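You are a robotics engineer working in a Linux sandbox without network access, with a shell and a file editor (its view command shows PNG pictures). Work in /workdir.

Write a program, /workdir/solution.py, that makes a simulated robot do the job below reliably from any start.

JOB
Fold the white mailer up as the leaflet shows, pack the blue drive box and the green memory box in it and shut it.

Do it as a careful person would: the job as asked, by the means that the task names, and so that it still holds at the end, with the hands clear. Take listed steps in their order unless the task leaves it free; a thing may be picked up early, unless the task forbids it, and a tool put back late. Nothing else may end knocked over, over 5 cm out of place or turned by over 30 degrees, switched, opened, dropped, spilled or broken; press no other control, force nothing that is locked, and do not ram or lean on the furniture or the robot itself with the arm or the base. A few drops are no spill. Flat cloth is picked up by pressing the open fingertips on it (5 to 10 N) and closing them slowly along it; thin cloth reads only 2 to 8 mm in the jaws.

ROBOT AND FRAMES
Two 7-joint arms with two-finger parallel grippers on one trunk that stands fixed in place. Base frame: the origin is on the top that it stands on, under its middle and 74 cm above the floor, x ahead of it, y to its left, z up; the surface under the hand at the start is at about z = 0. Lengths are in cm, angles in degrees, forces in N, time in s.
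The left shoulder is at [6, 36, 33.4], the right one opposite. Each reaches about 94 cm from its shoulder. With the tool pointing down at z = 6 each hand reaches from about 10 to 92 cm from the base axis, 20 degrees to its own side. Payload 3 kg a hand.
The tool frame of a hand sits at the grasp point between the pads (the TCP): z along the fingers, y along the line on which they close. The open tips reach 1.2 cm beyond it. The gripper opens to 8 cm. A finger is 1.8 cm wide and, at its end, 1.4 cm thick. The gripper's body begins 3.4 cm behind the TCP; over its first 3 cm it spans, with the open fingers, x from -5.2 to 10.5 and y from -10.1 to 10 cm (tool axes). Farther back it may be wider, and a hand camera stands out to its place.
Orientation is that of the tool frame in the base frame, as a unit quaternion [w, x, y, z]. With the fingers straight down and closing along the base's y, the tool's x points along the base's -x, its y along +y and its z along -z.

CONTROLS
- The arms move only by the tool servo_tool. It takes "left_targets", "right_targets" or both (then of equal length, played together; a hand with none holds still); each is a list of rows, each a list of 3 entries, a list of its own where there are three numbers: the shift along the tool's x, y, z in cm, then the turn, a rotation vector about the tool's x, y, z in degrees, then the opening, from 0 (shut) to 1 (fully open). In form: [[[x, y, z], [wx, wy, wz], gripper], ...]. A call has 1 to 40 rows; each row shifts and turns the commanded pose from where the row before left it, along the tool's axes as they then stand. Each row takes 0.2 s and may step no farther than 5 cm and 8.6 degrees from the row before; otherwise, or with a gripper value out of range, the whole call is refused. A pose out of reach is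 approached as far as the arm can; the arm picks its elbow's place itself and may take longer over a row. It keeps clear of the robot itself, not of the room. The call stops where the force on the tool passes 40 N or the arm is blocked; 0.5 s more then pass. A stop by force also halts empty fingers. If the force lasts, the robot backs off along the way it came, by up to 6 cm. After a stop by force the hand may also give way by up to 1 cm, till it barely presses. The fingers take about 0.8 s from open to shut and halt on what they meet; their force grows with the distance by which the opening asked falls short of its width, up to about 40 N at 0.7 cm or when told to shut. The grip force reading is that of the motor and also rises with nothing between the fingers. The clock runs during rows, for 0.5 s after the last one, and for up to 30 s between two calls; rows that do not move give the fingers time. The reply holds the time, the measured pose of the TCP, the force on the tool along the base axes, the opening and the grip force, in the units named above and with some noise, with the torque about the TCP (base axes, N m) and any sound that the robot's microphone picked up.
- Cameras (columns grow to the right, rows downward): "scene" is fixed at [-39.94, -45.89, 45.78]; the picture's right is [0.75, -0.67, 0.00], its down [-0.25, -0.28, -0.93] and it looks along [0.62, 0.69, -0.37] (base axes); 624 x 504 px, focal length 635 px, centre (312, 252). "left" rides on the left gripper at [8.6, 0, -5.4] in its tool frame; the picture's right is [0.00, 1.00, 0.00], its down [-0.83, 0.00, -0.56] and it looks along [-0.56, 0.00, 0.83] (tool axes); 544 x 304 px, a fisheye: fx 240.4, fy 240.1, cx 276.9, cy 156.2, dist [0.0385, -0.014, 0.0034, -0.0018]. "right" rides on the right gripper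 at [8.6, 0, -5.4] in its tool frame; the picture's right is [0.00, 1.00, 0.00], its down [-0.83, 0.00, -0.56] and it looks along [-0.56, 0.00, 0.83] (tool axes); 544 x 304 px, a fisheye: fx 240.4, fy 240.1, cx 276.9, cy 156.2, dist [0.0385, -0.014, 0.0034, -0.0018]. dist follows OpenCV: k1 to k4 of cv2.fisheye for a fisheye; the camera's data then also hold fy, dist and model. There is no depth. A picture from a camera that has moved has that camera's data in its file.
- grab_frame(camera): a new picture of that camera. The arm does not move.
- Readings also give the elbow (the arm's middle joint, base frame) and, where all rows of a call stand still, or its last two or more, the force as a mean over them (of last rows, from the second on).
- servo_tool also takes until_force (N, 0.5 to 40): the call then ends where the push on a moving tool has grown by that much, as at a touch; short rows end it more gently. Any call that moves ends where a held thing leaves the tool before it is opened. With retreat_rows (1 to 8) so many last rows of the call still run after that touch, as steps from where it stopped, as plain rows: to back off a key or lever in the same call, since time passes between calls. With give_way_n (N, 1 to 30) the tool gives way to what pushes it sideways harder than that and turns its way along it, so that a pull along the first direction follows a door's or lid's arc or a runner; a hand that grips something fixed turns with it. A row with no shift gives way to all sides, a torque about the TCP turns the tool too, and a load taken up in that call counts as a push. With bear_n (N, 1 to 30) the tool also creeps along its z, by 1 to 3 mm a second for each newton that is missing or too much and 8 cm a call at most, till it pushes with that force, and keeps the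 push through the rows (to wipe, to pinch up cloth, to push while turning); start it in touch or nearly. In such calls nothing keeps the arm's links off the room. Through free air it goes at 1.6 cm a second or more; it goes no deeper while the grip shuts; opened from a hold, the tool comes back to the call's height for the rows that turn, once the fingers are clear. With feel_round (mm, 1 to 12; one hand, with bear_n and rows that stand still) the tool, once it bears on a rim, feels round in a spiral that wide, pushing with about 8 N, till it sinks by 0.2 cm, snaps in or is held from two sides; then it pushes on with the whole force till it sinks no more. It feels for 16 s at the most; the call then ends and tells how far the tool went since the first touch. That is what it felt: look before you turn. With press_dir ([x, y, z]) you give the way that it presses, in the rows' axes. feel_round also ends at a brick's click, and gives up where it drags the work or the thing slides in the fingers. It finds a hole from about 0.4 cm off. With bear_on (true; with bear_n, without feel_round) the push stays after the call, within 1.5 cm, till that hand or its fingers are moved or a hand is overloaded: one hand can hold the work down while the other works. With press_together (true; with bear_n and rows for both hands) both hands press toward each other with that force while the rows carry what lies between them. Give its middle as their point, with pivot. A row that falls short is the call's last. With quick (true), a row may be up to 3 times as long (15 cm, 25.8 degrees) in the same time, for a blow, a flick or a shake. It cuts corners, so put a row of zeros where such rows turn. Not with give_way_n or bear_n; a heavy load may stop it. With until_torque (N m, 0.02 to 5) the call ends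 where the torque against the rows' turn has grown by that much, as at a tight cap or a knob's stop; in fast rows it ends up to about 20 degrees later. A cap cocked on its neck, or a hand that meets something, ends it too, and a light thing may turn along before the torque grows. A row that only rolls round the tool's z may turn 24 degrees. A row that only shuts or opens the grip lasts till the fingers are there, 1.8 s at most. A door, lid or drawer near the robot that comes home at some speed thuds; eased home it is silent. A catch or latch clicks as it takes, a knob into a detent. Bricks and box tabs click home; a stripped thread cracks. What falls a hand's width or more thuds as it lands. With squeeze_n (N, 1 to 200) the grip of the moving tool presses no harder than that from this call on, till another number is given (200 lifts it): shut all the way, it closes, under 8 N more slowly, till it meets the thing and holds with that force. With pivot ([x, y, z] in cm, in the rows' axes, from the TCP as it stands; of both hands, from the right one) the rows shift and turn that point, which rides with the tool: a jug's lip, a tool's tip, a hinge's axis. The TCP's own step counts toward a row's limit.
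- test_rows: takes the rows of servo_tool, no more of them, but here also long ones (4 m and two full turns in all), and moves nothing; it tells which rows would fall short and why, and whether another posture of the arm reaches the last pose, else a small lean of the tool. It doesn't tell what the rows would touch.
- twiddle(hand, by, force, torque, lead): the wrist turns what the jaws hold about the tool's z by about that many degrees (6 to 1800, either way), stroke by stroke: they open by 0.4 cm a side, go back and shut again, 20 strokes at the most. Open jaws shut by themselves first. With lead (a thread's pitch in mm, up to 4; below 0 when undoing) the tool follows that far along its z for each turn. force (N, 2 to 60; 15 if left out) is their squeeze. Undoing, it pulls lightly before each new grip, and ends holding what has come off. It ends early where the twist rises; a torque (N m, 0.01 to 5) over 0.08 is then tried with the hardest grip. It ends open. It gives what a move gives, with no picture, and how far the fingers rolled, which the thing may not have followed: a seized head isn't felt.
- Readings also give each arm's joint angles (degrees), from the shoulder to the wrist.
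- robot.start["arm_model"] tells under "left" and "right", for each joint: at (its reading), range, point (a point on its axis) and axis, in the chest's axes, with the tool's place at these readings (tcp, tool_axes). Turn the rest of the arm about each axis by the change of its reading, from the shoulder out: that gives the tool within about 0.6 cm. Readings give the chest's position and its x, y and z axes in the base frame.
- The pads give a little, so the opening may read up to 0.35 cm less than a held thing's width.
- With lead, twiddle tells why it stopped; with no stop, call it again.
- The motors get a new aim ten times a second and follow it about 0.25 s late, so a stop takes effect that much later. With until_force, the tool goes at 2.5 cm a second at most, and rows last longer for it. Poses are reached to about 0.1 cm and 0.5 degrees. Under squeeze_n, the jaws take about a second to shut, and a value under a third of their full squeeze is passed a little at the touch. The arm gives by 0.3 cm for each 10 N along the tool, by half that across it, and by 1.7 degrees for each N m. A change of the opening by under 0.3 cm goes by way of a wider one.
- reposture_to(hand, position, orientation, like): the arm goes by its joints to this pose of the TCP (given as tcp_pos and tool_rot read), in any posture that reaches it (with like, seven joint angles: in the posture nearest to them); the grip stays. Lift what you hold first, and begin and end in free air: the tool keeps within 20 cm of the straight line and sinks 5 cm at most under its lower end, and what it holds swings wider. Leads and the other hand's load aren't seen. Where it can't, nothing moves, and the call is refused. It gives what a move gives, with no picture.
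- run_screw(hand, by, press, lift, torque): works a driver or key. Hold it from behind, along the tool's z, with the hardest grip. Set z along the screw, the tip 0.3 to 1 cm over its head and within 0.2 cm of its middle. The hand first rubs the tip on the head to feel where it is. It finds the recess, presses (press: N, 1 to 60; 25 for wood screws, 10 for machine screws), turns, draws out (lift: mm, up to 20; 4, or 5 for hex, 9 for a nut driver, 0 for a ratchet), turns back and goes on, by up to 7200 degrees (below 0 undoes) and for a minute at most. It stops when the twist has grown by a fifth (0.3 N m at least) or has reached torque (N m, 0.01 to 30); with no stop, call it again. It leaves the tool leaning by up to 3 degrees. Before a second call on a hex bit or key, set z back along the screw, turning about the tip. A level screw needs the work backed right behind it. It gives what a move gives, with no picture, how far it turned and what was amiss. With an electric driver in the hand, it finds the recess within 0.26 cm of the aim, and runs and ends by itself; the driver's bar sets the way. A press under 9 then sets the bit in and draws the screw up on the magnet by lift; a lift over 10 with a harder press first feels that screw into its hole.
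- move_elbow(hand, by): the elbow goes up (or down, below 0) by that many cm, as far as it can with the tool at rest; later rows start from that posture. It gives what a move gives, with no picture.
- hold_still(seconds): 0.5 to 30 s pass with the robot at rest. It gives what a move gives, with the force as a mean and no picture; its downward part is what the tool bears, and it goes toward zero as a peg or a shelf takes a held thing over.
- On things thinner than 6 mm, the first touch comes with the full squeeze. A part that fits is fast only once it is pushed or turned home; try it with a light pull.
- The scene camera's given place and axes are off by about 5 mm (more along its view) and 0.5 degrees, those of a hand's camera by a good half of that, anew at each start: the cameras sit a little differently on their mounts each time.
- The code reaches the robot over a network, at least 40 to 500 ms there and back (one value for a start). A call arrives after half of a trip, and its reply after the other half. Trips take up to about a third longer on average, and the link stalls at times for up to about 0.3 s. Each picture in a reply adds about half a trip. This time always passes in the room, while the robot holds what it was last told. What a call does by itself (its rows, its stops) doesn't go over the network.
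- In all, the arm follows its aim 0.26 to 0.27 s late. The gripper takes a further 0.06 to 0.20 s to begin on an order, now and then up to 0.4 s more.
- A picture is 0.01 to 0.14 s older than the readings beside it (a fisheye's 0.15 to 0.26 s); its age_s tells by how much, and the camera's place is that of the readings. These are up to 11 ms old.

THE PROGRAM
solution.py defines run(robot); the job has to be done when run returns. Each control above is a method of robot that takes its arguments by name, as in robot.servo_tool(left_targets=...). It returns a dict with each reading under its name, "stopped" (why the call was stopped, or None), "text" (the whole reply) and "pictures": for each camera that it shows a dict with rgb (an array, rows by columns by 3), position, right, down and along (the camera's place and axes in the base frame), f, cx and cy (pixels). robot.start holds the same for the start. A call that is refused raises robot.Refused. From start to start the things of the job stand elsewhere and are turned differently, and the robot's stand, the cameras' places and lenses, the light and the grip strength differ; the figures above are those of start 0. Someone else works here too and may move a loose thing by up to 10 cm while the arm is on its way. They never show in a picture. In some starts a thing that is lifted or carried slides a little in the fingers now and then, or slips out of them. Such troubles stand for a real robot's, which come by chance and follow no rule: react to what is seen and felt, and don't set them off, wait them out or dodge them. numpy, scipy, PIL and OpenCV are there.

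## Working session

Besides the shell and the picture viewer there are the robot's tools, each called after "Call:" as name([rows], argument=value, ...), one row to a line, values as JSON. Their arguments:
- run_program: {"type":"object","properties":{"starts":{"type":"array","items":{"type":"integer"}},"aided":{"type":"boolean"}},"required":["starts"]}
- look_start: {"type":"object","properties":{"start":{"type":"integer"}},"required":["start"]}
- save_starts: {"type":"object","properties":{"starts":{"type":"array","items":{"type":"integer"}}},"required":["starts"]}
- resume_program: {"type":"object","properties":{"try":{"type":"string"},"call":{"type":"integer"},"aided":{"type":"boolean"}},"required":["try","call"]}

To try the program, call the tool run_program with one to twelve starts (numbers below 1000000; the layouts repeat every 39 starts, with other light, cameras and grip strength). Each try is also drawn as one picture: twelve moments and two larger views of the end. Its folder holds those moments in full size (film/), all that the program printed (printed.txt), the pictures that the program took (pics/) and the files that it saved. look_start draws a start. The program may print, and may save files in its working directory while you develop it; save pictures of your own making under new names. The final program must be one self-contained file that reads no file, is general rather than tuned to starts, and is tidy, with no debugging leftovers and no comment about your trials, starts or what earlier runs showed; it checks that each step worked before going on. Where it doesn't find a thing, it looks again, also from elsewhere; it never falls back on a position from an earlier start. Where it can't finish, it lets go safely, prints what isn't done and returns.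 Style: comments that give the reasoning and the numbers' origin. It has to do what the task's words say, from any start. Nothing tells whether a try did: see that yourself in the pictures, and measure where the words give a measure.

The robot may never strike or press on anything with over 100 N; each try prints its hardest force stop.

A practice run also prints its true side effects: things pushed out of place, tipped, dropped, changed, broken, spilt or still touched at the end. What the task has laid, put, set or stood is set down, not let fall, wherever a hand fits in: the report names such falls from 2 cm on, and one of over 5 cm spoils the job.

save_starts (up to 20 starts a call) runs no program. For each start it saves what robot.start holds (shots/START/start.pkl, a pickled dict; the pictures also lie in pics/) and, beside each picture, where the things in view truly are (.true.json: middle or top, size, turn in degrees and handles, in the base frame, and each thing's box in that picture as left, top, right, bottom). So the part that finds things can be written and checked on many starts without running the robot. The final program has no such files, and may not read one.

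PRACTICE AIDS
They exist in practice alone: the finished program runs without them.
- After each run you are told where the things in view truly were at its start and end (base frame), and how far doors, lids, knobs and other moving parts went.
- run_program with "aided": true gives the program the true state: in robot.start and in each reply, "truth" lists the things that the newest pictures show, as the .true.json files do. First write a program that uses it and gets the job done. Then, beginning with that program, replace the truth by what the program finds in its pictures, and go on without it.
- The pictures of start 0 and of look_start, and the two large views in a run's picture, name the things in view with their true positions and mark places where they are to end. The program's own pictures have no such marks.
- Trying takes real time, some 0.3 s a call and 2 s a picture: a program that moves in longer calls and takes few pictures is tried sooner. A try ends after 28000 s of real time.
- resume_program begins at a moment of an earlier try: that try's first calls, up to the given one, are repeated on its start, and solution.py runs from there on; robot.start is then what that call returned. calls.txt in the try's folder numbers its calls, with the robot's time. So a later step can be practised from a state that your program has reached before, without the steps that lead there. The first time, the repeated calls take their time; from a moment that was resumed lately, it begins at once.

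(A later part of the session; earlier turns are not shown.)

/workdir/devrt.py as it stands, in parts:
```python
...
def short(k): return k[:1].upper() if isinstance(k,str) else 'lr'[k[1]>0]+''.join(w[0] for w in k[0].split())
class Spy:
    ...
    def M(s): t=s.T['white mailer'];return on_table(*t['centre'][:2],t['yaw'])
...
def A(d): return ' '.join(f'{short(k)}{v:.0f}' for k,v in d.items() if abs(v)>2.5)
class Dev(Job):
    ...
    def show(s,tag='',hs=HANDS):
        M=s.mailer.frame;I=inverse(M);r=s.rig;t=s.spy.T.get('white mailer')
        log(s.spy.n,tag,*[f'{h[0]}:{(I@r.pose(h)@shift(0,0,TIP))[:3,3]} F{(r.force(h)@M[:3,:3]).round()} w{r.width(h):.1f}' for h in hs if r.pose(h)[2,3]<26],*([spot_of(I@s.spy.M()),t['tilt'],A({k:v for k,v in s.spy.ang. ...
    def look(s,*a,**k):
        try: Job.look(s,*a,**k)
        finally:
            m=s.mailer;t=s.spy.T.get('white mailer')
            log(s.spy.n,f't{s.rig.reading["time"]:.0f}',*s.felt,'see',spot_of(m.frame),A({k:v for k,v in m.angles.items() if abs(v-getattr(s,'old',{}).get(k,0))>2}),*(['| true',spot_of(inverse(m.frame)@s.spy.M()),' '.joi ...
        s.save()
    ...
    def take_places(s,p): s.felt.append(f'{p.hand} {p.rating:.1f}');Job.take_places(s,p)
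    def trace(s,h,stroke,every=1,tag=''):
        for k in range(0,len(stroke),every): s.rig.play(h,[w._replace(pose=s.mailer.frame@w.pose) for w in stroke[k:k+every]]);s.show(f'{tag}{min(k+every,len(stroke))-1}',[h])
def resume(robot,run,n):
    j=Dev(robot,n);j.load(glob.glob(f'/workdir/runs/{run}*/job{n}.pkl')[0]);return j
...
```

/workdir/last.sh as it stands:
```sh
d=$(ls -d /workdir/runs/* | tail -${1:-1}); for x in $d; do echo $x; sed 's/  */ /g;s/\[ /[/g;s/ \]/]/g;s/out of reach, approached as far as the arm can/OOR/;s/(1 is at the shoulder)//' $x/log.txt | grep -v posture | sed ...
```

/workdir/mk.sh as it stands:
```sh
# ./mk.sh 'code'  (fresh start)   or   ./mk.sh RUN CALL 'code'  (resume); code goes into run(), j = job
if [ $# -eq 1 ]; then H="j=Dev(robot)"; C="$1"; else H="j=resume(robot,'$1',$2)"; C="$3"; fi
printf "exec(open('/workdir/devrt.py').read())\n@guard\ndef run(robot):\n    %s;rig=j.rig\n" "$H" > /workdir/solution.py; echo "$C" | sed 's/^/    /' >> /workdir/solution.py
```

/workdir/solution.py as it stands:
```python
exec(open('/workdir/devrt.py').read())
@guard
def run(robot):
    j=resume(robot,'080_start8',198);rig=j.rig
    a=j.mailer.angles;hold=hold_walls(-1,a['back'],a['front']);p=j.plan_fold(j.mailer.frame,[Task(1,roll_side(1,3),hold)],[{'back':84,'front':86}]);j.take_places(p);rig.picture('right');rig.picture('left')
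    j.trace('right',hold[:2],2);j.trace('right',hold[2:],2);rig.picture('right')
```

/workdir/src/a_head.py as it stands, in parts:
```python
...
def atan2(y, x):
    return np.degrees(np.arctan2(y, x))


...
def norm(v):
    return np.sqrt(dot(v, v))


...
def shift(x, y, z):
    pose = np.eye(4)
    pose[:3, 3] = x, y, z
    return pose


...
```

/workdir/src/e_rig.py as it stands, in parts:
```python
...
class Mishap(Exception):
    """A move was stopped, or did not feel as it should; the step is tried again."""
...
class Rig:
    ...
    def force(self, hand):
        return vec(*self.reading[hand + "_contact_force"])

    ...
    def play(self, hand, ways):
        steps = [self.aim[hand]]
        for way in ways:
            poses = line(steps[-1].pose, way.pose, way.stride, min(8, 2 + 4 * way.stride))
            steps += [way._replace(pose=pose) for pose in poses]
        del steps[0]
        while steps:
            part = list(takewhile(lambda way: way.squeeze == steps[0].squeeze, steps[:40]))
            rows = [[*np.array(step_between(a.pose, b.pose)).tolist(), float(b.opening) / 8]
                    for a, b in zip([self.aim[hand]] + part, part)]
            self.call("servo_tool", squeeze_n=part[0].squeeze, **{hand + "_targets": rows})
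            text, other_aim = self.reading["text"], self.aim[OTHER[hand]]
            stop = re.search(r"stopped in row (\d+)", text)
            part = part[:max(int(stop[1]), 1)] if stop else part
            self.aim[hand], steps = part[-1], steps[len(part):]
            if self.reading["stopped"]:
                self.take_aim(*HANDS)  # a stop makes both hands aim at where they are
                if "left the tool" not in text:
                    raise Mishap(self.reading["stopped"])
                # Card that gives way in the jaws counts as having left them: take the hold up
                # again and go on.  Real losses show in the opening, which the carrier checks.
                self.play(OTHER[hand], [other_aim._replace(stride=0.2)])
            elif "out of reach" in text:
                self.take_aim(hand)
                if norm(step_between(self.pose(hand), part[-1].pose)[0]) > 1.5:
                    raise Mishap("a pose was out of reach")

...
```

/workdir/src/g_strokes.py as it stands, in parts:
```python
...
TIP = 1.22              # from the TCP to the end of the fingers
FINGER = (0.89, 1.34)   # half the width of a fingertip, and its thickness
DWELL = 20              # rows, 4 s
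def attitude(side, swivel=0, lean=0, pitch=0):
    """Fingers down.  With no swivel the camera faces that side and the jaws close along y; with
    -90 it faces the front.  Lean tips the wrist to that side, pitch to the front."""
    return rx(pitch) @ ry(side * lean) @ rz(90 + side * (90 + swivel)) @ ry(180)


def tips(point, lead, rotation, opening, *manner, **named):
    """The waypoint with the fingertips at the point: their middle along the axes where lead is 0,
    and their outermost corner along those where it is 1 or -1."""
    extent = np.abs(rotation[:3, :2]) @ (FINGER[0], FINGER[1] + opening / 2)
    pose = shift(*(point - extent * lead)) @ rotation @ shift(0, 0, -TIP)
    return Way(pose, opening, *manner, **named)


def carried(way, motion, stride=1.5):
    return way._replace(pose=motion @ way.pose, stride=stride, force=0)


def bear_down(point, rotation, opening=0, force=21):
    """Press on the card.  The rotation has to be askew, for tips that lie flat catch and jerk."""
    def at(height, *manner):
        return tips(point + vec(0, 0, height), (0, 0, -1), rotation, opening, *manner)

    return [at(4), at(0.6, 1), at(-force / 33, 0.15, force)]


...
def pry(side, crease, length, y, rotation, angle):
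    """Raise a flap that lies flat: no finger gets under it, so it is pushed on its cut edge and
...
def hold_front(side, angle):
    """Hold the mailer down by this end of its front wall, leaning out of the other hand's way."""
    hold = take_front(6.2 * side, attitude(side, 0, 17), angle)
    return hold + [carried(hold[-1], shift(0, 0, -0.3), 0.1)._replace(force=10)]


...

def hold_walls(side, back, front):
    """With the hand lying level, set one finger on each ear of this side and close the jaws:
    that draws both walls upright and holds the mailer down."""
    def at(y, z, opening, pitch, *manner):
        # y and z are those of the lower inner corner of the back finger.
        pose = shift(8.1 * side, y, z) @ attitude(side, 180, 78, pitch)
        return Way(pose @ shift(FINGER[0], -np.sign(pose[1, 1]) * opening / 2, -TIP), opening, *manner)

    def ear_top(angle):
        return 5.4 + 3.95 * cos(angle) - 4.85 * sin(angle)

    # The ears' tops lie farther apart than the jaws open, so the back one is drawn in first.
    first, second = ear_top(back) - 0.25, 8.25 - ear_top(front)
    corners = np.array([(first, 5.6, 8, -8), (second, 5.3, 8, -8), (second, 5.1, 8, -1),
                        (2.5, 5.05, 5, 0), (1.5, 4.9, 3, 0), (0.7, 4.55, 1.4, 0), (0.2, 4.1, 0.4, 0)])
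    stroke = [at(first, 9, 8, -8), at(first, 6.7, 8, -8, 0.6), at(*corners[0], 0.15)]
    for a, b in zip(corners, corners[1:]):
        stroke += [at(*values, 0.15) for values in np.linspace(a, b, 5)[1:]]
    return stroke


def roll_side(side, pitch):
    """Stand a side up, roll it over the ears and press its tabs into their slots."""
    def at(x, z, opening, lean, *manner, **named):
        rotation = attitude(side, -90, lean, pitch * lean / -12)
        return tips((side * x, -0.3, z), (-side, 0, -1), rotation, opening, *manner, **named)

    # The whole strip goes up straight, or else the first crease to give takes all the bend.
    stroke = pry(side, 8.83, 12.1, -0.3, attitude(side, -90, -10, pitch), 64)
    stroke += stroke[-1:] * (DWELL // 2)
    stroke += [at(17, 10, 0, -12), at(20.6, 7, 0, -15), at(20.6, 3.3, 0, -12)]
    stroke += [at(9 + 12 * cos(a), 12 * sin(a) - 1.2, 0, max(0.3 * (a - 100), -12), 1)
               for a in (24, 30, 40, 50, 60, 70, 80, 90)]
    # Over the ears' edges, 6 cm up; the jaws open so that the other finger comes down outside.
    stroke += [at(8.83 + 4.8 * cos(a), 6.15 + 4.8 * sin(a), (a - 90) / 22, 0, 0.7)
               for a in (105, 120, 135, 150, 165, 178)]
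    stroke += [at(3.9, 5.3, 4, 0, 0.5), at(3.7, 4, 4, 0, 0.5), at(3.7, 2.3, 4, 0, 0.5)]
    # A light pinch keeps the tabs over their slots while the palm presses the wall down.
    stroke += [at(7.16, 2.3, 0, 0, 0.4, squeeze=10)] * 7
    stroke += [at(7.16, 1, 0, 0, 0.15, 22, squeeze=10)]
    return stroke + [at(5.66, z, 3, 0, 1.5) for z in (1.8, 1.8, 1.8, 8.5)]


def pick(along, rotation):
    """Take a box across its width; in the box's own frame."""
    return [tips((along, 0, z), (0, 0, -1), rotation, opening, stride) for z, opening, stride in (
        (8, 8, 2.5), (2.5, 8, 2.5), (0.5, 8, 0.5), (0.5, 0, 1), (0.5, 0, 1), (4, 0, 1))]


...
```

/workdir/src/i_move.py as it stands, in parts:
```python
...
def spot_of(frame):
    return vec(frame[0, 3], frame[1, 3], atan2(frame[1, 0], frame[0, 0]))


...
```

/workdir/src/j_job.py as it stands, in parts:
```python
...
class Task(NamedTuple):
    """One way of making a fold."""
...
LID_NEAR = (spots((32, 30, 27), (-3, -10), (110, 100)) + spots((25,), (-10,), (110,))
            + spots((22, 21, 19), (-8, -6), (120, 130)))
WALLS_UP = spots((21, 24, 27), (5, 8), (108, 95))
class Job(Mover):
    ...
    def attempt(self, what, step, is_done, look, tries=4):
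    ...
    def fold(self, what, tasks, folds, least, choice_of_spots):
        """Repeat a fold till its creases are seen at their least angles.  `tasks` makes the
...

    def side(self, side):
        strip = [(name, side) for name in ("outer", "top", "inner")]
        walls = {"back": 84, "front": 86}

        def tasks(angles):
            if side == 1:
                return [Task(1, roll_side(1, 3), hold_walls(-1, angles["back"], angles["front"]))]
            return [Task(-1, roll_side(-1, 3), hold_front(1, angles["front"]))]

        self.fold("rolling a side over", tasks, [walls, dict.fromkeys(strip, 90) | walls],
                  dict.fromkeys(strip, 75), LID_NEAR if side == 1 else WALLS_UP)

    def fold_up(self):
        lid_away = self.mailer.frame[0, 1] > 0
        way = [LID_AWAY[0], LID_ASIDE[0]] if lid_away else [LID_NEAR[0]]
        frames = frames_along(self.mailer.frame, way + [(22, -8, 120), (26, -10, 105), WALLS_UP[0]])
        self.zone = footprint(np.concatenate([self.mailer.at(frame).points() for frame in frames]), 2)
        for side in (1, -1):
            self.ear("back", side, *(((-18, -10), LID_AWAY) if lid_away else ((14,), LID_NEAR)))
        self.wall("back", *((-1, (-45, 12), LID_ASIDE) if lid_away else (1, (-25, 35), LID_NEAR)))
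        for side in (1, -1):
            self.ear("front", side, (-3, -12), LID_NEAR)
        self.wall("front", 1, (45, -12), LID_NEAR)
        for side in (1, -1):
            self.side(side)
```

```bash
cd /workdir; python3 - <<'E'
p='src/g_strokes.py';s=open(p).read()
a=s.index('def hold_walls');b=s.index('    # Over the ears\' edges')
s=s[:a]+'''def hold_walls(side, back, front):
    """With the hand lying level, set one finger on each ear of this side and close the jaws:
    friction draws both walls upright, and the mailer is held down."""
    def finger(angle):
        """Where a finger's lower inner edge is.  It rests on the ear's corner, and from 58 degrees
        on with its outer edge on the bevel next to that."""
        along, off, inset = (3.95, 4.85, 0.25) if angle < 58.5 else (4.52, 3.92, FINGER[1])
        return 5.4 + along * cos(angle) - off * sin(angle) - inset, along * sin(angle) + off * cos(angle)

    def at(back, front, rise, front_lift, *manner):
        (y, z), (front_y, front_z) = finger(back), finger(front)
        opening = min(y + front_y, 8)
        pose = shift(7.9 * side, y, z + rise) @ attitude(side, 180, 78, atan2(z - front_z - front_lift, 8.5))
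        return Way(pose @ shift(FINGER[0], -np.sign(pose[1, 1]) * opening / 2, -TIP), opening, *manner)

    # The ears' corners lie farther apart than the jaws open, so the back one is drawn in first.
    drawn = next(a for a in np.arange(back, 180, 0.5) if finger(a)[0] + finger(front)[0] <= 8)
    stroke = [at(back, front, 2.7, 1.2), at(back, front, 0.5, 1.2, 0.6), at(back, front, -0.3, 1.2, 0.15, 12)]
    stroke += [at(a, front, -0.3, 1.2, 0.15) for a in np.linspace(back, drawn, 4)[1:]]
    stroke += [at(drawn, front, -0.3, 0, 0.15), at(drawn, front, -0.5, 0, 0.15, 20)]
    stroke += [at(*angles, -0.5, 0, 0.15) for angles in np.linspace((drawn, front), (90, 90), 17)[1:]]
    return stroke + [at(90, 90, -0.55, 0, 0.15, 20)]


def lift_side(side):
    """Raise a side's whole strip, straight; pushed lower down, it would bend at the wrong crease."""
    stroke = pry(side, 8.83, 12.1, -0.3, attitude(side, -90, -10, 3), 64)
    return stroke + stroke[-1:] * DWELL + [carried(stroke[-1], shift(x * side, 0, z))
                                           for x, z in ((3, -0.7), (6, -3), (8, 0))]


def roll_side(side):
    """Stand a lifted side up, roll it over the ears and press its tabs into their slots."""
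    def at(x, z, opening, lean, *manner, **named):
        rotation = attitude(side, -90, lean)
        return tips((side * x, -0.3, z), (-side, 0, -1), rotation, opening, *manner, **named)

    stroke = [at(22.5, 8, 0, -12), at(21.5, 2.6, 0, -12)]
    stroke += [at(9 + 12 * cos(a), 12 * sin(a) - 1.2, 0, max(0.3 * (a - 100), -12), 1)
               for a in (19, 30, 40, 50, 60, 70, 80, 90)]
'''+s[b:]
open(p,'w').write(s)
p='src/j_job.py';s=open(p).read()
a=s.index('    def side(');b=s.index('    def fold_up')
s=s[:a]+'''    def side(self, side):
        strip = [(name, side) for name in ("outer", "top", "inner")]
        walls = {"back": 84, "front": 86}
        choice_of_spots = LID_NEAR if side == 1 else WALLS_UP

        def lifts(angles):
            hold = bear_down(vec(-16.5, 0, CARD), attitude(-1, 0, 8, 3))
            return [Task(side, lift_side(side), hold if side == 1 else hold_front(1, angles["front"]))]

        def rolls(angles):
            hold = hold_walls(-1, angles["back"], angles["front"])
            return [Task(side, roll_side(side), hold if side == 1 else hold_front(1, angles["front"]))]

        self.fold("lifting a side", lifts, [{strip[0]: 64}, {strip[0]: 27}], {strip[0]: 17},
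                  choice_of_spots)
        self.fold("rolling a side over", rolls, [walls, dict.fromkeys(strip, 90) | walls],
                  dict.fromkeys(strip, 75), choice_of_spots)

'''+s[b:]
open(p,'w').write(s)
p='devrt.py';s=open(p).read()
a=s.index('    def trace');b=s.index('def resume(')
s=s[:a]+'''    def trace(s,every=3):
        "log after every few waypoints"
        rig=s.rig;play=Rig.play.__get__(rig)
        def f(h,ways):
            if len(ways)==1: return play(h,ways)
            cut=[k for k in range(1,len(ways)) if ways[k] is not ways[k-1]][every-1::every]
            for a,b in zip([0]+cut,cut+[len(ways)]):
                play(h,ways[a:b])
                if ways: s.show(f'w{b-1} o{rig.force(OTHER[h])[2]:.0f}',[h])
        rig.play=f if every else play
'''+s[b:]
s=s.replace("A({k:v for k,v in s.spy.ang.items() if abs(v-s.mailer.angles[k])>3})] if t else []))","s.delta()] if t else []))").replace("[spot_of(I@s.spy.M()),t['tilt'],","[spot_of(I@s.spy.M()) if norm(spot_of(I@s.spy.M())/(1,1,4))>.4 else '',f\"tilt{t['tilt']}\" if t['tilt'] else '',")
s=s.replace("    def look(s,","""    def delta(s):
        o=vars(s).setdefault('shown',dict(s.mailer.angles));d={k:v for k,v in s.spy.ang.items() if abs(v-o[k])>2.5};o.update(d);return ' '.join(f'{short(k)}{v:.0f}' for k,v in d.items())
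    def look(s,""",1)
open(p,'w').write(s)
E
./mk.sh 080_start8 198 "j.trace(4);j.attempt=lambda w,step,done,look,tries=1: Job.attempt(j,w,step,done,look,tries);j.side(1)"
```

```text
(no output)
```

Call:
resume_program(try="080_start8", call=198, aided=true)

```text
start 8: the program ran to its end; ended at 617 s after 58 calls; force stops 0; side effects: none; picture: runs/082_start8/film.png
truly, at the start (base frame, cm): white mailer middle [8.9, -17.5, 0.2], turned -74.0 degrees; blue drive box middle [20.0, 11.1, 0.8], turned -78.0 degrees; white mailer inside top [9.3, -17.3, 0.3], turned -74.0 degrees; green memory box middle [34.5, -42.1, 0.8], turned -82.0 degrees; mailer leaflet middle [48.9, -5.1, 13.3], turned -70.0 degrees; mug middle [63.0, -65.0, 4.8], turned -50.0 degrees; insulating tape middle [66.0, -51.0, 1.0], turned -90.0 degrees; white mailer right lid wing middle [27.5, -22.4, 0.2], turned to 0.0 degrees (shut 90.0, open 0.0); white mailer right inner wall middle [13.8, -35.1, 0.2], turned to 0.0 degrees (shut 90.0, open 0.0); white mailer right back ear middle [19.7, -25.7, 0.2], turned to 0.0 degrees (shut 90.0, open 0.0); white mailer right wall top middle [13.0, -32.0, 0.2], turned to 0.0 degrees (shut 90.0, open 0.0); white mailer tuck flap middle [32.3, -10.9, 0.2], turned to -0.0 degrees (shut 90.0, open 0.0); white mailer right outer wall middle [12.1, -28.8, 0.2], turned to -0.0 degrees (shut 90.0, open 0.0)
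truly, at the end (base frame, cm): white mailer middle [27.1, -9.2, 0.2], turned 101.0 degrees; blue drive box middle [37.1, 23.0, 0.8], turned -90.0 degrees; white mailer inside top [26.7, -9.2, 0.3], turned 101.0 degrees; green memory box middle [34.5, -42.1, 0.8], turned -82.0 degrees; white mailer tuck flap middle [8.6, -12.7, 13.5], turned to -0.0 degrees (shut 90.0, open 0.0); white mailer left lid wing middle [15.9, -21.4, 8.1], turned to 0.2 degrees (shut 90.0, open 0.0); white mailer lid middle [14.1, -11.7, 8.0], turned to -0.3 degrees (shut 90.0, open 0.0); white mailer left back ear middle [23.2, -19.5, 3.7], turned to 68.1 degrees (shut 90.0, open 0.0); white mailer left front ear middle [34.3, -17.2, 3.8], turned to 71.4 degrees (shut 90.0, open 0.0); white mailer right inner wall middle [25.2, 0.7, 7.0], turned to 41.4 degrees (shut 90.0, open 0.0); white mailer back wall middle [19.8, -10.6, 2.3], turned to 45.0 degrees (shut 90.0, open 0.0); white mailer right lid wing middle [12.2, -2.0, 8.1], turned to 0.2 degrees (shut 90.0, open 0.0); white mailer front wall middle [34.3, -7.8, 2.4], turned to 50.1 degrees (shut 90.0, open 0.0); white mailer right back ear middle [19.8, -1.6, 3.8], turned to 82.3 degrees (shut 90.0, open 0.0); white mailer left outer wall middle [29.4, -20.8, 0.2], turned to 0.5 degrees (shut 90.0, open 0.0); white mailer right front ear middle [30.8, 0.6, 3.8], turned to 81.0 degrees (shut 90.0, open 0.0)
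truly, parts that move: white mailer right lid wing turns from 90 (shut) to 0 (open) degrees: 0 at the start, 0 to 0.2 on the way, 0.2 at the end; white mailer right inner wall turns from 90 (shut) to 0 (open) degrees: 0 at the start, 0 to 77.3 on the way, 41.4 at the end; white mailer right back ear turns from 90 (shut) to 0 (open) degrees: 0 at the start, 0 to 90.1 on the way, 82.3 at the end; white mailer right wall top turns from 90 (shut) to 0 (open) degrees: 0 at the start, 0 to 99.1 on the way, 54 at the end; white mailer tuck flap turns from 90 (shut) to 0 (open) degrees: -0 at the start, -0 to -0 on the way, -0 at the end; white mailer right outer wall turns from 90 (shut) to 0 (open) degrees: -0 at the start, -0 to 90.4 on the way, 50.4 at the end; white mailer lid turns from 90 (shut) to 0 (open) degrees: -0.1 at the start, -0.9 to -0.1 on the way, -0.3 at the end; white mailer left lid wing turns from 90 (shut) to 0 (open) degrees: 0.2 at the start, 0.2 to 0.2 on the way, 0.2 at the end
```

```bash
cd /workdir; ./last.sh
```

```text
/workdir/runs/082_start8
202 w2 o-0 r:[-16.5 0. 0.4] F[3. 4. 22.] w0.0 lfe76 F42 rfe81
203 w2 o23 l:[22.8 -0.4 0.3] F[2. 2. 9.] w0.0 
206 w3 o22 l:[18.9 -0.4 8.2] F[2. 2. -1.] w0.0 ro26 rt19 ri14
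207 w7 o22 l:[15.4 -0.4 11.] F[2. 2. 1.] w0.0 ro49
208 w11 o22 l:[15.4 -0.4 11.] F[0. 1. 1.] w0.0 
209 w15 o22 l:[15.4 -0.4 11.] F[1. 0. 1.] w0.0 
210 w19 o22 l:[15.4 -0.4 11.] F[1. 0. 1.] w0.0 
211 w23 o21 l:[15.4 -0.4 11.] F[2. -0. 1.] w0.0 
212 w27 o22 l:[21.3 -0.3 8.] F[-0. 0. -1.] w0.0 ro23 rt6 ri0
213 w28 o23 l:[23.4 -0.3 11.] F[-0. 0. -0.] w0.0 
218 t545 left 2.1 r21:0.00 l6:-0.08 l15:0.00 see [26.7 -10. 111.3] ro26 | true [0.1 -0.1 -0.3] lfe76 rfe81 rt6
220 w3 o-0 l:[8.5 4.9 3.8] F[-0. 0. -0.] w0.3 rbe90
221 w7 o-0 l:[9.5 2.8 3.8] F[-0. -1. 0.] w4.8 [-0.2 -0.4 -10.3] rbe82 rfe78
222 w9 o1 l:[9.6 2.8 7.8] F[1. -0. 0.] w4.8 [-0.2 -0.4 -10.3] 
224 t559 left 2.9 see [27.1 -10.1 101.] | true [0. -0.1 -0.] lfe76 rfe78 rt6
227 w2 o0 r:[-7.7 1.2 7.7] F[-1. -0. 17.] w8.0 tilt1 
229 w3 o0 r:[-7.7 -0.5 7.] F[-2. -2. 11.] w8.0 B52
230 w4 o0 r:[-7.7 -0.5 7.] F[-2. -1. 14.] w8.0 
236 w3 o-1 r:[-7.8 -0.4 6.7] F[-3. 1. 22.] w5.8 lbe81 B62 F52
237 w7 o-0 r:[-7.8 -0.3 6.4] F[-3. 2. 25.] w3.8 B70 F64
238 w11 o-1 r:[-7.8 -0.1 6.] F[-4. 1. 24.] w1.9 B78 F75
239 w15 o0 r:[-7.8 0. 5.3] F[-4. 1. 22.] w0.1 B87 F86
240 w16 o0 r:[-7.8 0. 5.3] F[-4. 2. 23.] w0.1 
241 w3 o22 l:[20.8 -0.4 5.1] F[2. -2. 3.] w0.0 rt22 ri13
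242 w7 o22 l:[14.4 -0.5 10.3] F[0. -0. 0.] w0.0 rbe85 rfe84 ro58 rt18 ri9
243 w11 o21 l:[8.5 -0.4 10.3] F[1. 0. 0.] w1.4 rbe90 rfe90 ro90 rt22 ri11
244 w15 o23 l:[7.4 -0.4 6.3] F[-1. -1. 1.] w3.9 ro88 rt80
246 w19 o18 l:[8.4 -0.3 2.3] F[-5. 0. 0.] w2.3 [0.5 -0.1 -0.] lbe75 lfe71 rt96 ri65
247 w23 o18 l:[8.5 -0.4 2.3] F[-2. 1. 1.] w2.2 [0.5 -0.1 -0.] ri68
248 w26 o18 l:[8.5 -0.4 1.6] F[1. 0. 15.] w2.2 [0.5 -0.1 -0.] lbe73 rt87 ri77
250 w3 o14 l:[8.5 -0.4 8.3] F[1. 0. 0.] w3.0 [0.9 -0. -0.] tilt8 lo8 ro79 rt63 ri47
256 t617 left 2.2 r12:-0.16 r20:0.17 r20:0.00 l22:0.21 see [26.1 -9.5 103.6] F26 B62 ro53 rt90 ri90 | true [-0. -1.1 -2.6] lbe68 lfe71 B45 F50 rt54 ri41
CRASH Unfinished('rolling a side over') [('run', 5), ('side', 135), ('fold', 100), ('<lambda>', 5), ('attempt', 41)]
```

```bash
cd /workdir; sed -n 162,186p dev.py | cut -c1-240; grep -v posture runs/056_start10/log.txt | sed 's/  */ /g' | cut -c1-170 | tail -9;  grep -v posture runs/058_start10/log.txt | sed 's/  */ /g' | cut -c1-170 | tail -8; sed 's/  */ /g' runs/059_start10/log.txt | cut -c1-170 | tail -6
```

```text
    d.jump(h,K(15,11,0,-12),q);d.go(h,K(20.6,7,0,-15),K(21.6,3.3,0,-12))
    P=lift(d,h,pose(s,-90,-10,3),(8.83*s,y),(s,0),12.1,.4,[(a,11.7) for a in(8,16,24,32,40,48,56,64)]);d.pic(h);d.still(2);d.show('top',h)
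    d.go(h,K(17,10,0,-12),K(20.6,7,0,-15),K(20.6,3.3,0,-12));d.show('start',h)
    arc=lambda *a:[K(8.98+12*cs(t),-1.2+12*sn(t),0,-12*min(1,(100-t)/40)) for t in a]
    d.go(h,*arc(24,30,40,50,60),step=1);d.pic(h);d.show('60',h)
    d.go(h,*arc(70,80,90),step=1);d.show('90',h)
    for t,w in((120,1.4),(150,2.8),(178,4)):
        d.go(h,K(8.83+4.8*cs(t-15),6.15+4.8*sn(t-15),w-.7),K(8.83+4.8*cs(t),6.15+4.8*sn(t),w),step=.7)
    d.show(t,h)
    d.go(h,K(3.9,5.3),K(3.7,4),K(3.7,2.3),step=.5);d.show('down',h)
    d.go(h,K(7.16,2.3,0),K(7.16,2.3,0),step=.8);d.show('shut',h)
    log(d.r[h+'_joint angles'])
    for z in(2.3,1.4,1):
        d.go(h,K(6.56,z,1.2),step=.15);d.show('press',h)
def grip(d,h,x,R):
    P=lambda z,g:d.W([x,-5.4-z*.1,z],rx(6)*R,g,TIP)
    d.jump(h,d.W([x,-7,13],rx(6)*R,.4,TIP));d.go(h,P(9,.4),P(8,.4));d.go(h,P(4.2,.4),step=1.5);d.go(h,P(4.2,0),P(4.2,0))
def ungrip(d,h):
    p,R=d.cmd[h];d.go(h,(p,R,.4),(p,R,.4),(p-R.apply([0,0,8]),R,.4))
def carry(d,h,c,yaw):
    p,R=d.cmd[h];I=d.RM.inv();pm,Rm=I.apply(p-d.c),I*R;c0,y0=d.c,d.yaw;w=[]
    for t in np.linspace(0,1,7):
        Q=rz(y0+((yaw-y0+180)%360-180)*t);w.append((c0+(A(*c,0)-c0)*t+Q.apply(pm)+[0,0,.6],Q*Rm,0))
    d.go(h,*w,turn=6,step=2);d.go(h,(w[-1][0]-[0,0,.6],w[-1][1],0),step=.2)
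def pack(d,name,psi,pitch,at):
19 shut l:[ 8.5 -0.3 3.7] F[0.5 0.7 8.6] w0.88 |M[-0. -0.1 0.2] 0 0 B=89 F=91 lbe=79 lfe=80 rbe=90 rfe=90 ri=110 ro=90 rt=70
[20.1, 18.5, 19.3, 154.0, -34.5, 10.0, -105.3]
20 press l:[ 8.5 -0.3 3.7] F[-0.4 -0.2 0.3] w1.17 |M[0. 0. 0.2] 0 0 B=89 F=91 lbe=79 lfe=81 rbe=90 rfe=90 ri=103 ro=90 rt=76
 >> heard: click, click
21 press l:[ 8.4 -0.4 2.8] F[ 0.6 4.9 13.5] w1.17 |M[-0. -0.1 0.2] 0 0 B=89 F=91 lbe=79 lfe=81 rbe=90 rfe=90 ri=93 ro=90 rt=87
22 press l:[ 8.4 -0.4 2.8] F[-0.4 4.9 23.8] w1.17 |M[-0. -0.1 0.2] 0 0 B=89 F=91 lbe=79 lfe=80 rbe=90 rfe=90 ri=91 ro=90 rt=90
24 open l:[ 8.4 -0.5 2.8] F[ 0. 0. -0.2] w4.0 r:[-9.2 -0.1 5.6] F[-1.4 -0.7 15.9] w0.26 |M[-0. -0.1 0.2] 0 0 B=89 F=91 lbe=79 lfe=80 rbe=90 rfe=90 ri=91 ro=90 rt=89
25 end l:[ 8.5 -0.7 9.9] F[ 0.3 0.7 -0.2] w4.0 r:[-9.2 -0.1 5.6] F[-1. -0.2 14.2] w0.26 |M[-0. -0.1 0.2] 0 0 F=91 lbe=79 lfe=80 rbe=90 rfe=90 ri=91 ro=90 rt=89
27 free l:[ 8.5 -0.7 9.9] F[0.9 0.3 1. ] w4.0 r:[-9.2 0. 7.7] F[ 0.2 -0.5 -0.6] w0.31 |M[-0. -0.1 0.2] 0 0 B=84 F=88 lbe=78 lfe=80 rbe=89 rfe=90 ri=91 ro=90 rt=89
20 down r:[-7. -0.3 3.5] F[-1. 0. 2.5] w4.01 |M[-0.1 -0.1 0.2] 0 0 B=84 F=84 lbe=93 lfe=93 li=53 lo=90 lt=89 rbe=89 rfe=89 ri=91 ro=90 rt=89
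21 shut r:[-8.5 -0.3 3.6] F[-4.5 -0. 3.5] w0.91 |M[-0. -0.1 0.2] 0 0 B=84 F=84 lbe=90 lfe=90 li=111 lo=90 lt=70 rbe=89 rfe=89 ri=91 ro=90 rt=89
[27.7, 16.5, 11.0, 157.1, -22.1, 7.5, -121.8]
22 press r:[-8.6 -0.3 3.6] F[-0. -0.1 0.2] w1.2 |M[-0. -0.1 0.2] 0 0 B=84 F=84 lbe=90 lfe=90 li=109 lo=90 lt=70 rbe=89 rfe=89 ri=91 ro=90 rt=89
23 press r:[-8.4 -0.2 3. ] F[-3.8 3.3 16.9] w1.23 |M[-0.1 -0.1 0.2] 0 0 B=84 F=84 lbe=90 lfe=90 li=109 lo=90 lt=70 rbe=89 rfe=89 ri=91 ro=90 rt=89
24 press r:[-8.4 -0.2 3. ] F[-4.6 5.6 28.3] w1.23 |M[-0.1 -0.2 0.2] 0 0 B=84 F=84 lbe=90 lfe=90 li=109 lo=90 lt=70 rbe=89 rfe=89 ri=91 ro=90 rt=89
26 open l:[ 6.6 -6.1 5.2] F[-0.6 -0.2 7.3] w0.25 r:[-8.4 -0.2 3. ] F[ 0.2 -0.3 1.6] w4.01 |M[-0.1 -0.1 0.2] 0 0 B=84 F=84 lbe=90 lfe=90 li=109 lo=90 lt=70 rbe=89 rfe=89 r
28 end l:[ 6.7 -6.7 11.4] F[-0. -0.4 -0.2] w4.01 r:[-8.5 -0.3 11. ] F[ 0. 0.3 -0.5] w4.01 |M[-0.1 -0.2 0.2] 0 0 F=84 lbe=90 lfe=90 li=109 lo=90 lt=70 rfe=89 ri=91 ro=90 r
1 shut r:[-8.5 -0.2 3.4] F[ 0.3 -0.3 0.4] w1.48 |M[0. 0. 0.2] 0 0 B=84 F=84 lbe=90 lfe=90 li=109 lo=90 lt=70 rfe=89 ri=91 ro=90 rt=89
2 press r:[-8.5 -0.2 3.4] F[-0.3 4.6 9.6] w0.92 |M[ 0.1 -0. 0.2] 0 0 B=84 F=84 lbe=90 lfe=90 li=110 lo=90 lt=70 rfe=89 ri=91 ro=90 rt=89
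 >> heard: click, click
3 press r:[-8.4 -0.3 3.2] F[-1.5 3. 19.6] w0.91 |M[ 0.1 -0. 0.2] 0 0 B=84 F=84 lbe=90 lfe=90 li=100 lo=90 lt=80 rfe=89 ri=91 ro=90 rt=89
4 press r:[-8.4 -0.3 3. ] F[ 0.2 4.2 22.9] w0.91 |M[ 0.1 -0. 0.2] 0 0 B=84 F=84 lbe=90 lfe=90 li=100 lo=90 lt=80 rfe=89 ri=91 ro=90 rt=89
5 end l:[ 6.8 -6.5 11.4] F[-0.2 0.1 -0.1] w4.0 r:[-8.8 -0.4 11.4] F[ 0.2 -0.4 -0.6] w4.02 |M[ 0.1 -0. 0.2] 0 0 F=84 lbe=89 lfe=89 li=98 lo=90 lt=81 rfe=89 ri=91 ro=90 rt=
```

```bash
cd /workdir
python3 - <<'E'
p='src/g_strokes.py';s=open(p).read()
a=s.index('    # A light pinch keeps');b=s.index('def pick(')
s=s[:a]+'''    # A hard pinch, rising, scrapes the tabs over the bottom.  A light one then keeps them over
    # their slots while the palm presses them in, and with none they go fully home.
    stroke += [at(7.16, 2.7, 0, 0, 0.9)] * 3 + [at(6.56, 2.3, 1.2, 0)] * 2
    stroke += [at(7.16, 2.3, 0, 0, squeeze=10)] * 7
    stroke += [at(7.16, 1.1, 0, 0, 0.15, 22, squeeze=10)] + [at(6.56, 1.1, 1.2, 0)] * 3
    stroke += [at(6.56, 1, 1.2, 0, 0.15, 24)]
    return stroke + [at(5.66, z, 3, 0, 1.5) for z in (1.8, 1.8, 1.8, 8.5)]


'''+s[b:]
open(p,'w').write(s)
p='devrt.py';s=open(p).read()
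s=s.replace("if ways[k] is not ways[k-1]]","if ways[k].opening!=ways[k-1].opening or not np.allclose(ways[k].pose,ways[k-1].pose)]")
s=s.replace("    def delta(s):","    def once(s): s.attempt=lambda w,step,done,look,tries=1: Job.attempt(s,w,step,done,look,tries)\n    def delta(s):")
open(p,'w').write(s)
E
./mk.sh 082_start8 224 "j.trace(9);j.once();j.side(1);j.side(-1)"
```

```text
(no output)
```

Call:
resume_program(try="082_start8", call=224, aided=true)

```text
start 8: the program ran to its end; ended at 606 s after 19 calls; force stops 1, the hardest at 40 N; side effects: none; picture: runs/083_start8/film.png
truly, at the start (base frame, cm): white mailer middle [8.9, -17.5, 0.2], turned -74.0 degrees; blue drive box middle [20.0, 11.1, 0.8], turned -78.0 degrees; white mailer inside top [9.3, -17.3, 0.3], turned -74.0 degrees; green memory box middle [34.5, -42.1, 0.8], turned -82.0 degrees; mailer leaflet middle [48.9, -5.1, 13.3], turned -70.0 degrees; mug middle [63.0, -65.0, 4.8], turned -50.0 degrees; insulating tape middle [66.0, -51.0, 1.0], turned -90.0 degrees; white mailer right lid wing middle [27.5, -22.4, 0.2], turned to 0.0 degrees (shut 90.0, open 0.0); white mailer right inner wall middle [13.8, -35.1, 0.2], turned to 0.0 degrees (shut 90.0, open 0.0); white mailer right back ear middle [19.7, -25.7, 0.2], turned to 0.0 degrees (shut 90.0, open 0.0); white mailer right wall top middle [13.0, -32.0, 0.2], turned to 0.0 degrees (shut 90.0, open 0.0); white mailer tuck flap middle [32.3, -10.9, 0.2], turned to -0.0 degrees (shut 90.0, open 0.0); white mailer right outer wall middle [12.1, -28.8, 0.2], turned to -0.0 degrees (shut 90.0, open 0.0)
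truly, at the end (base frame, cm): white mailer middle [26.5, -9.0, 0.2], turned 101.0 degrees; blue drive box middle [37.1, 23.0, 0.8], turned -90.0 degrees; white mailer inside top [26.1, -9.1, 0.3], turned 101.0 degrees; green memory box middle [34.5, -42.1, 0.8], turned -82.0 degrees; white mailer right inner wall middle [24.7, 0.7, 6.5], turned to 55.2 degrees (shut 90.0, open 0.0); white mailer right front ear middle [30.3, 0.7, 3.8], turned to 81.0 degrees (shut 90.0, open 0.0); white mailer lid middle [13.4, -11.5, 8.0], turned to -0.2 degrees (shut 90.0, open 0.0); white mailer right wall top middle [24.2, 3.4, 5.0], turned to 51.9 degrees (shut 90.0, open 0.0); white mailer front wall middle [33.7, -7.6, 2.4], turned to 48.9 degrees (shut 90.0, open 0.0); white mailer tuck flap middle [8.0, -12.5, 13.5], turned to -0.0 degrees (shut 90.0, open 0.0); white mailer left front ear middle [33.8, -17.1, 3.7], turned to 68.0 degrees (shut 90.0, open 0.0); white mailer right back ear middle [19.2, -1.4, 3.8], turned to 82.3 degrees (shut 90.0, open 0.0); white mailer right lid wing middle [11.6, -1.8, 8.0], turned to 0.2 degrees (shut 90.0, open 0.0); white mailer right outer wall middle [24.5, 1.6, 2.4], turned to 49.6 degrees (shut 90.0, open 0.0); mailer leaflet middle [48.9, -5.1, 13.3], turned -70.0 degrees; white mailer back wall middle [19.2, -10.4, 2.2], turned to 44.8 degrees (shut 90.0, open 0.0)
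truly, parts that move: white mailer right lid wing turns from 90 (shut) to 0 (open) degrees: 0 at the start, 0 to 0.2 on the way, 0.2 at the end; white mailer right inner wall turns from 90 (shut) to 0 (open) degrees: 0 at the start, 0 to 105.2 on the way, 55.2 at the end; white mailer right back ear turns from 90 (shut) to 0 (open) degrees: 0 at the start, 0 to 90.1 on the way, 82.3 at the end; white mailer right wall top turns from 90 (shut) to 0 (open) degrees: 0 at the start, 0 to 97.7 on the way, 51.9 at the end; white mailer tuck flap turns from 90 (shut) to 0 (open) degrees: -0 at the start, -0 to -0 on the way, -0 at the end; white mailer right outer wall turns from 90 (shut) to 0 (open) degrees: -0 at the start, -0 to 90.4 on the way, 49.6 at the end; white mailer lid turns from 90 (shut) to 0 (open) degrees: -0.1 at the start, -0.8 to -0.1 on the way, -0.2 at the end; white mailer left lid wing turns from 90 (shut) to 0 (open) degrees: 0.2 at the start, 0.2 to 0.2 on the way, 0.2 at the end
```

```bash
cd /workdir; ./last.sh
```

```text
/workdir/runs/083_start8
227 w2 o0 r:[-7.7 1.2 7.6] F[-1. 1. 17.] w8.0 rfe78 F42 rt6 ro23 lfe76
229 w4 o1 r:[-7.7 -0.6 7.] F[-1. -4. 20.] w8.0 B54
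230 w8 o-0 r:[-7.7 -0.2 6.3] F[-2. 1. 20.] w3.3 B74 F67
231 w16 o0 r:[-7.8 -0. 5.4] F[-3. 1. 19.] w0.1 B87 F85 lbe81
232 w8 o19 l:[12.4 -0.2 10.8] F[1. 0. 1.] w0.0 rbe86 rfe86 ri8 rt19 ro67
233 w17 o19 l:[7. -0.3 4.1] F[1. -1. 3.] w4.1 rbe90 rfe90 ri24 rt98 ro90
 234>> stopped in row 10 (left hand) at 40 N
! rolling a side over: stopped in row 10 (left hand) at 40 N (the readin
235 w1 o6 l:[8.7 -0.2 2.7] F[-2. 0. -0.] w2.7 ri94 rt68 lbe78 lfe73
237 w1 o0 r:[-7.7 -0.1 5.4] F[-1. -1. 3.] w1.7 [1.2 0.5 -0.] tilt1 rbe82 rfe81 ri55 rt52 ro50 lbe66 lfe68
243 t606 left 2.2 r12:-0.14 r20:0.00 r20:0.00 see [26.5 -9. 100.] F52 B45 ro85 | true [0. -0. 1.] ri55 rt52 ro50 lbe65 lfe68
CRASH Unfinished('rolling a side over') [('run', 5), ('side', 135), ('fold', 100), ('<lambda>', 46), ('attempt', 41)]
```

```bash
cd /workdir; python3 - <<'E'
p='src/g_strokes.py';s=open(p).read()
s=s.replace("    stroke += [at(7.16, 2.7, 0, 0, 0.9)] * 3 + [at(6.56, 2.3, 1.2, 0)] * 2\n","    stroke += [at(5.1, 2.3, 2.5, 0)] * 3 + [at(6.8, 2.3, 0, 0), at(7.16, 2.4, 0, 0, 0.2)]\n    stroke += stroke[-1:] * 2 + [at(6.56, 2.3, 1.2, 0)] * 2\n")
open(p,'w').write(s)
p='src/e_rig.py';s=open(p).read()
s=s.replace("""        del steps[0]
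""","""        steps, jerks = steps[1:], 0
""")
s=s.replace("""                if "left the tool" not in text:
                    raise Mishap(self.reading["stopped"])
                # Card that gives way in the jaws counts as having left them: take the hold up
                # again and go on.  Real losses show in the opening, which the carrier checks.
""","""                # Card that slips jerks the hand just to its limit, while a collision passes it,
                # and card that gives way in the jaws counts as having left them.  After those the
                # move goes on; a real loss shows in the opening, which the carrier checks.
                jerks += 1 if "limit at 40 N" in text else 0 if "left the tool" in text else 3
                if jerks > 2:
                    raise Mishap(self.reading["stopped"])
""")
open(p,'w').write(s)
E
./mk.sh 082_start8 224 "j.trace(9);j.once();j.side(1);j.side(-1)"
```

```text
(no output)
```

Call:
resume_program(try="082_start8", call=224, aided=true)

```text
start 8: the program ran to its end; ended at 762 s after 77 calls; force stops 1, the hardest at 52 N; side effects: none; picture: runs/084_start8/film.png
truly, at the start (base frame, cm): white mailer middle [8.9, -17.5, 0.2], turned -74.0 degrees; blue drive box middle [20.0, 11.1, 0.8], turned -78.0 degrees; white mailer inside top [9.3, -17.3, 0.3], turned -74.0 degrees; green memory box middle [34.5, -42.1, 0.8], turned -82.0 degrees; mailer leaflet middle [48.9, -5.1, 13.3], turned -70.0 degrees; mug middle [63.0, -65.0, 4.8], turned -50.0 degrees; insulating tape middle [66.0, -51.0, 1.0], turned -90.0 degrees; white mailer right lid wing middle [27.5, -22.4, 0.2], turned to 0.0 degrees (shut 90.0, open 0.0); white mailer right inner wall middle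 [13.8, -35.1, 0.2], turned to 0.0 degrees (shut 90.0, open 0.0); white mailer right back ear middle [19.7, -25.7, 0.2], turned to 0.0 degrees (shut 90.0, open 0.0); white mailer right wall top middle [13.0, -32.0, 0.2], turned to 0.0 degrees (shut 90.0, open 0.0); white mailer tuck flap middle [32.3, -10.9, 0.2], turned to -0.0 degrees (shut 90.0, open 0.0); white mailer right outer wall middle [12.1, -28.8, 0.2], turned to -0.0 degrees (shut 90.0, open 0.0)
truly, at the end (base frame, cm): white mailer middle [21.5, 11.4, 0.2], turned 110.0 degrees; blue drive box middle [37.1, 23.0, 0.8], turned -90.0 degrees; white mailer inside top [21.2, 11.3, 0.3], turned 110.0 degrees; green memory box middle [34.5, -42.1, 0.8], turned -82.0 degrees; white mailer tuck flap middle [14.4, 8.8, 19.0], turned to -0.0 degrees (shut 90.0, open 0.0); white mailer left lid wing middle [18.7, -0.1, 11.3], turned to -0.0 degrees (shut 90.0, open 0.0); white mailer left inner wall middle [25.7, 0.1, 8.2], turned to 1.5 degrees (shut 90.0, open 0.0); white mailer lid middle [15.3, 9.1, 11.2], turned to -0.4 degrees (shut 90.0, open 0.0); white mailer left wall top middle [25.9, -0.4, 5.0], turned to 49.6 degrees (shut 90.0, open 0.0); white mailer left back ear middle [21.4, 2.0, 3.2], turned to 82.3 degrees (shut 90.0, open 0.0); white mailer left front ear middle [27.7, 4.3, 3.2], turned to 83.1 degrees (shut 90.0, open 0.0); white mailer left outer wall middle [25.2, 1.3, 2.4], turned to 49.4 degrees (shut 90.0, open 0.0); white mailer right lid wing middle [11.9, 18.4, 11.3], turned to 0.2 degrees (shut 90.0, open 0.0); white mailer back wall middle [16.2, 9.4, 3.1], turned to 83.7 degrees (shut 90.0, open 0.0); white mailer front wall middle [26.9, 13.4, 3.1], turned to 83.7 degrees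 (shut 90.0, open 0.0); white mailer right wall top middle [18.6, 19.4, 6.1], turned to 89.1 degrees (shut 90.0, open 0.0)
truly, parts that move: white mailer right lid wing turns from 90 (shut) to 0 (open) degrees: 0 at the start, 0 to 0.2 on the way, 0.2 at the end; white mailer right inner wall turns from 90 (shut) to 0 (open) degrees: 0 at the start, 0 to 103.9 on the way, 90.2 at the end; white mailer right back ear turns from 90 (shut) to 0 (open) degrees: 0 at the start, 0 to 90 on the way, 89.4 at the end; white mailer right wall top turns from 90 (shut) to 0 (open) degrees: 0 at the start, 0 to 92.2 on the way, 89.1 at the end; white mailer tuck flap turns from 90 (shut) to 0 (open) degrees: -0 at the start, -0 to -0 on the way, -0 at the end; white mailer right outer wall turns from 90 (shut) to 0 (open) degrees: -0 at the start, -0 to 90.4 on the way, 89.5 at the end; white mailer lid turns from 90 (shut) to 0 (open) degrees: -0.1 at the start, -0.8 to -0.1 on the way, -0.4 at the end; white mailer right front ear turns from 90 (shut) to 0 (open) degrees: 77.9 at the start, 77.9 to 93.4 on the way, 89.4 at the end
```

```bash
cd /workdir; ./last.sh | tail -n +7
```

```text
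235 w17 o16 l:[7.1 -0.3 4.] F[0. 1. 3.] w4.0 rbe90 rfe93 ri33 rt92 ro90
 237>> heard: click, click
237 w35 o15 l:[8.4 -0.2 2.1] F[7. 2. 30.] w0.9 rfe90 ri101 rt80
239 w3 o17 l:[8.3 -0.2 1.6] F[1. 3. 13.] w1.3 ri92 rt88
242 w3 o16 l:[8.5 -0.4 8.3] F[1. 0. -0.] w3.0 
248 t616 left 2.2 r12:-0.13 r20:0.00 r20:-0.04 l22:-0.23 l24:0.45 see [26.4 -9.7 96.8] F84 B85 ro92 rt89 ri90 | true [-0. -0.1 0.2] rbe89 rfe89 lfe79
250 w8 o0 l:[7. -5.9 8.5] F[0. -0. 0.] w3.1 [3.6 0.2 3.2] 
252 t631 left 0.8 see [25.6 -6. 99.6] | true [-0.1 -0. 0.4] rbe89 rfe89 lfe79
256 w8 o1 r:[7. -6. 8.6] F[-0. -0. 0.] w3.2 [3.6 -0.1 2.4] 
259 t650 right 0.3 see [24.9 -2.3 102.5] | true [-0.2 -0.1 -0.5] rbe89 rfe89 lfe79
263 w8 o0 l:[7. -6.3 8.4] F[1. 0. 1.] w3.1 [3.4 -0.2 2.5] 
265 t667 left -0.1 see [24.2 1. 105.3] | true [0. -0.2 -0.3] rbe89 rfe89 lfe79
269 w8 o0 r:[7.2 -6.8 8.5] F[-1. 0. -0.] w3.2 [3.7 -0.8 2.7] 
271 t681 right 0.2 see [23.8 4.9 107.9] | true [-0.1 -0.1 0.1] rbe89 rfe89 lfe79
276 w4 o1 l:[6.2 -5.9 4.] F[-1. -0. 8.] w0.3 
277 w2 o8 r:[-22.8 -0.4 0.3] F[-1. 3. 7.] w0.0 
281 w28 o10 r:[-23.4 -0.2 10.9] F[0. -1. -1.] w0.0 lfe79 lo13 lt4
287 t723 right 2.4 l10:0.00 r6:0.00 r15:0.13 see [23.9 5.1 107.9] lo19 | true [-0.2 -0.1 0.1] rbe89 rfe89 lfe79 lo13 lt4
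291 w4 o-0 l:[6.1 -5.9 4.] F[-1. -2. 8.] w0.2 
292 w8 o11 r:[-12.4 -0.3 10.8] F[-2. 0. 2.] w0.0 lfe83 lo57 lt36 li12
 293>> stopped in row 20 (right hand) at 52 N
! rolling a side over: stopped in row 20 (right hand) at 52 N (the readi
294 w1 o3 l:[6.2 -5.9 4.] F[0. 0. 1.] w1.8 lbe89 lfe89 lo89 lt88 li8
296 w1 o0 r:[-7.1 -0.2 6.] F[-1. 1. 1.] w5.5 
301 t762 right 2.6 l10:0.00 see [21.5 11.3 110.] lo66 lt12 li13 | true [0.1 -0.1 -0.] rbe89 rfe89 lo49 lt50 li2
CRASH Unfinished('rolling a side over') [('run', 5), ('side', 135), ('fold', 100), ('<lambda>', 46), ('attempt', 41)]
```

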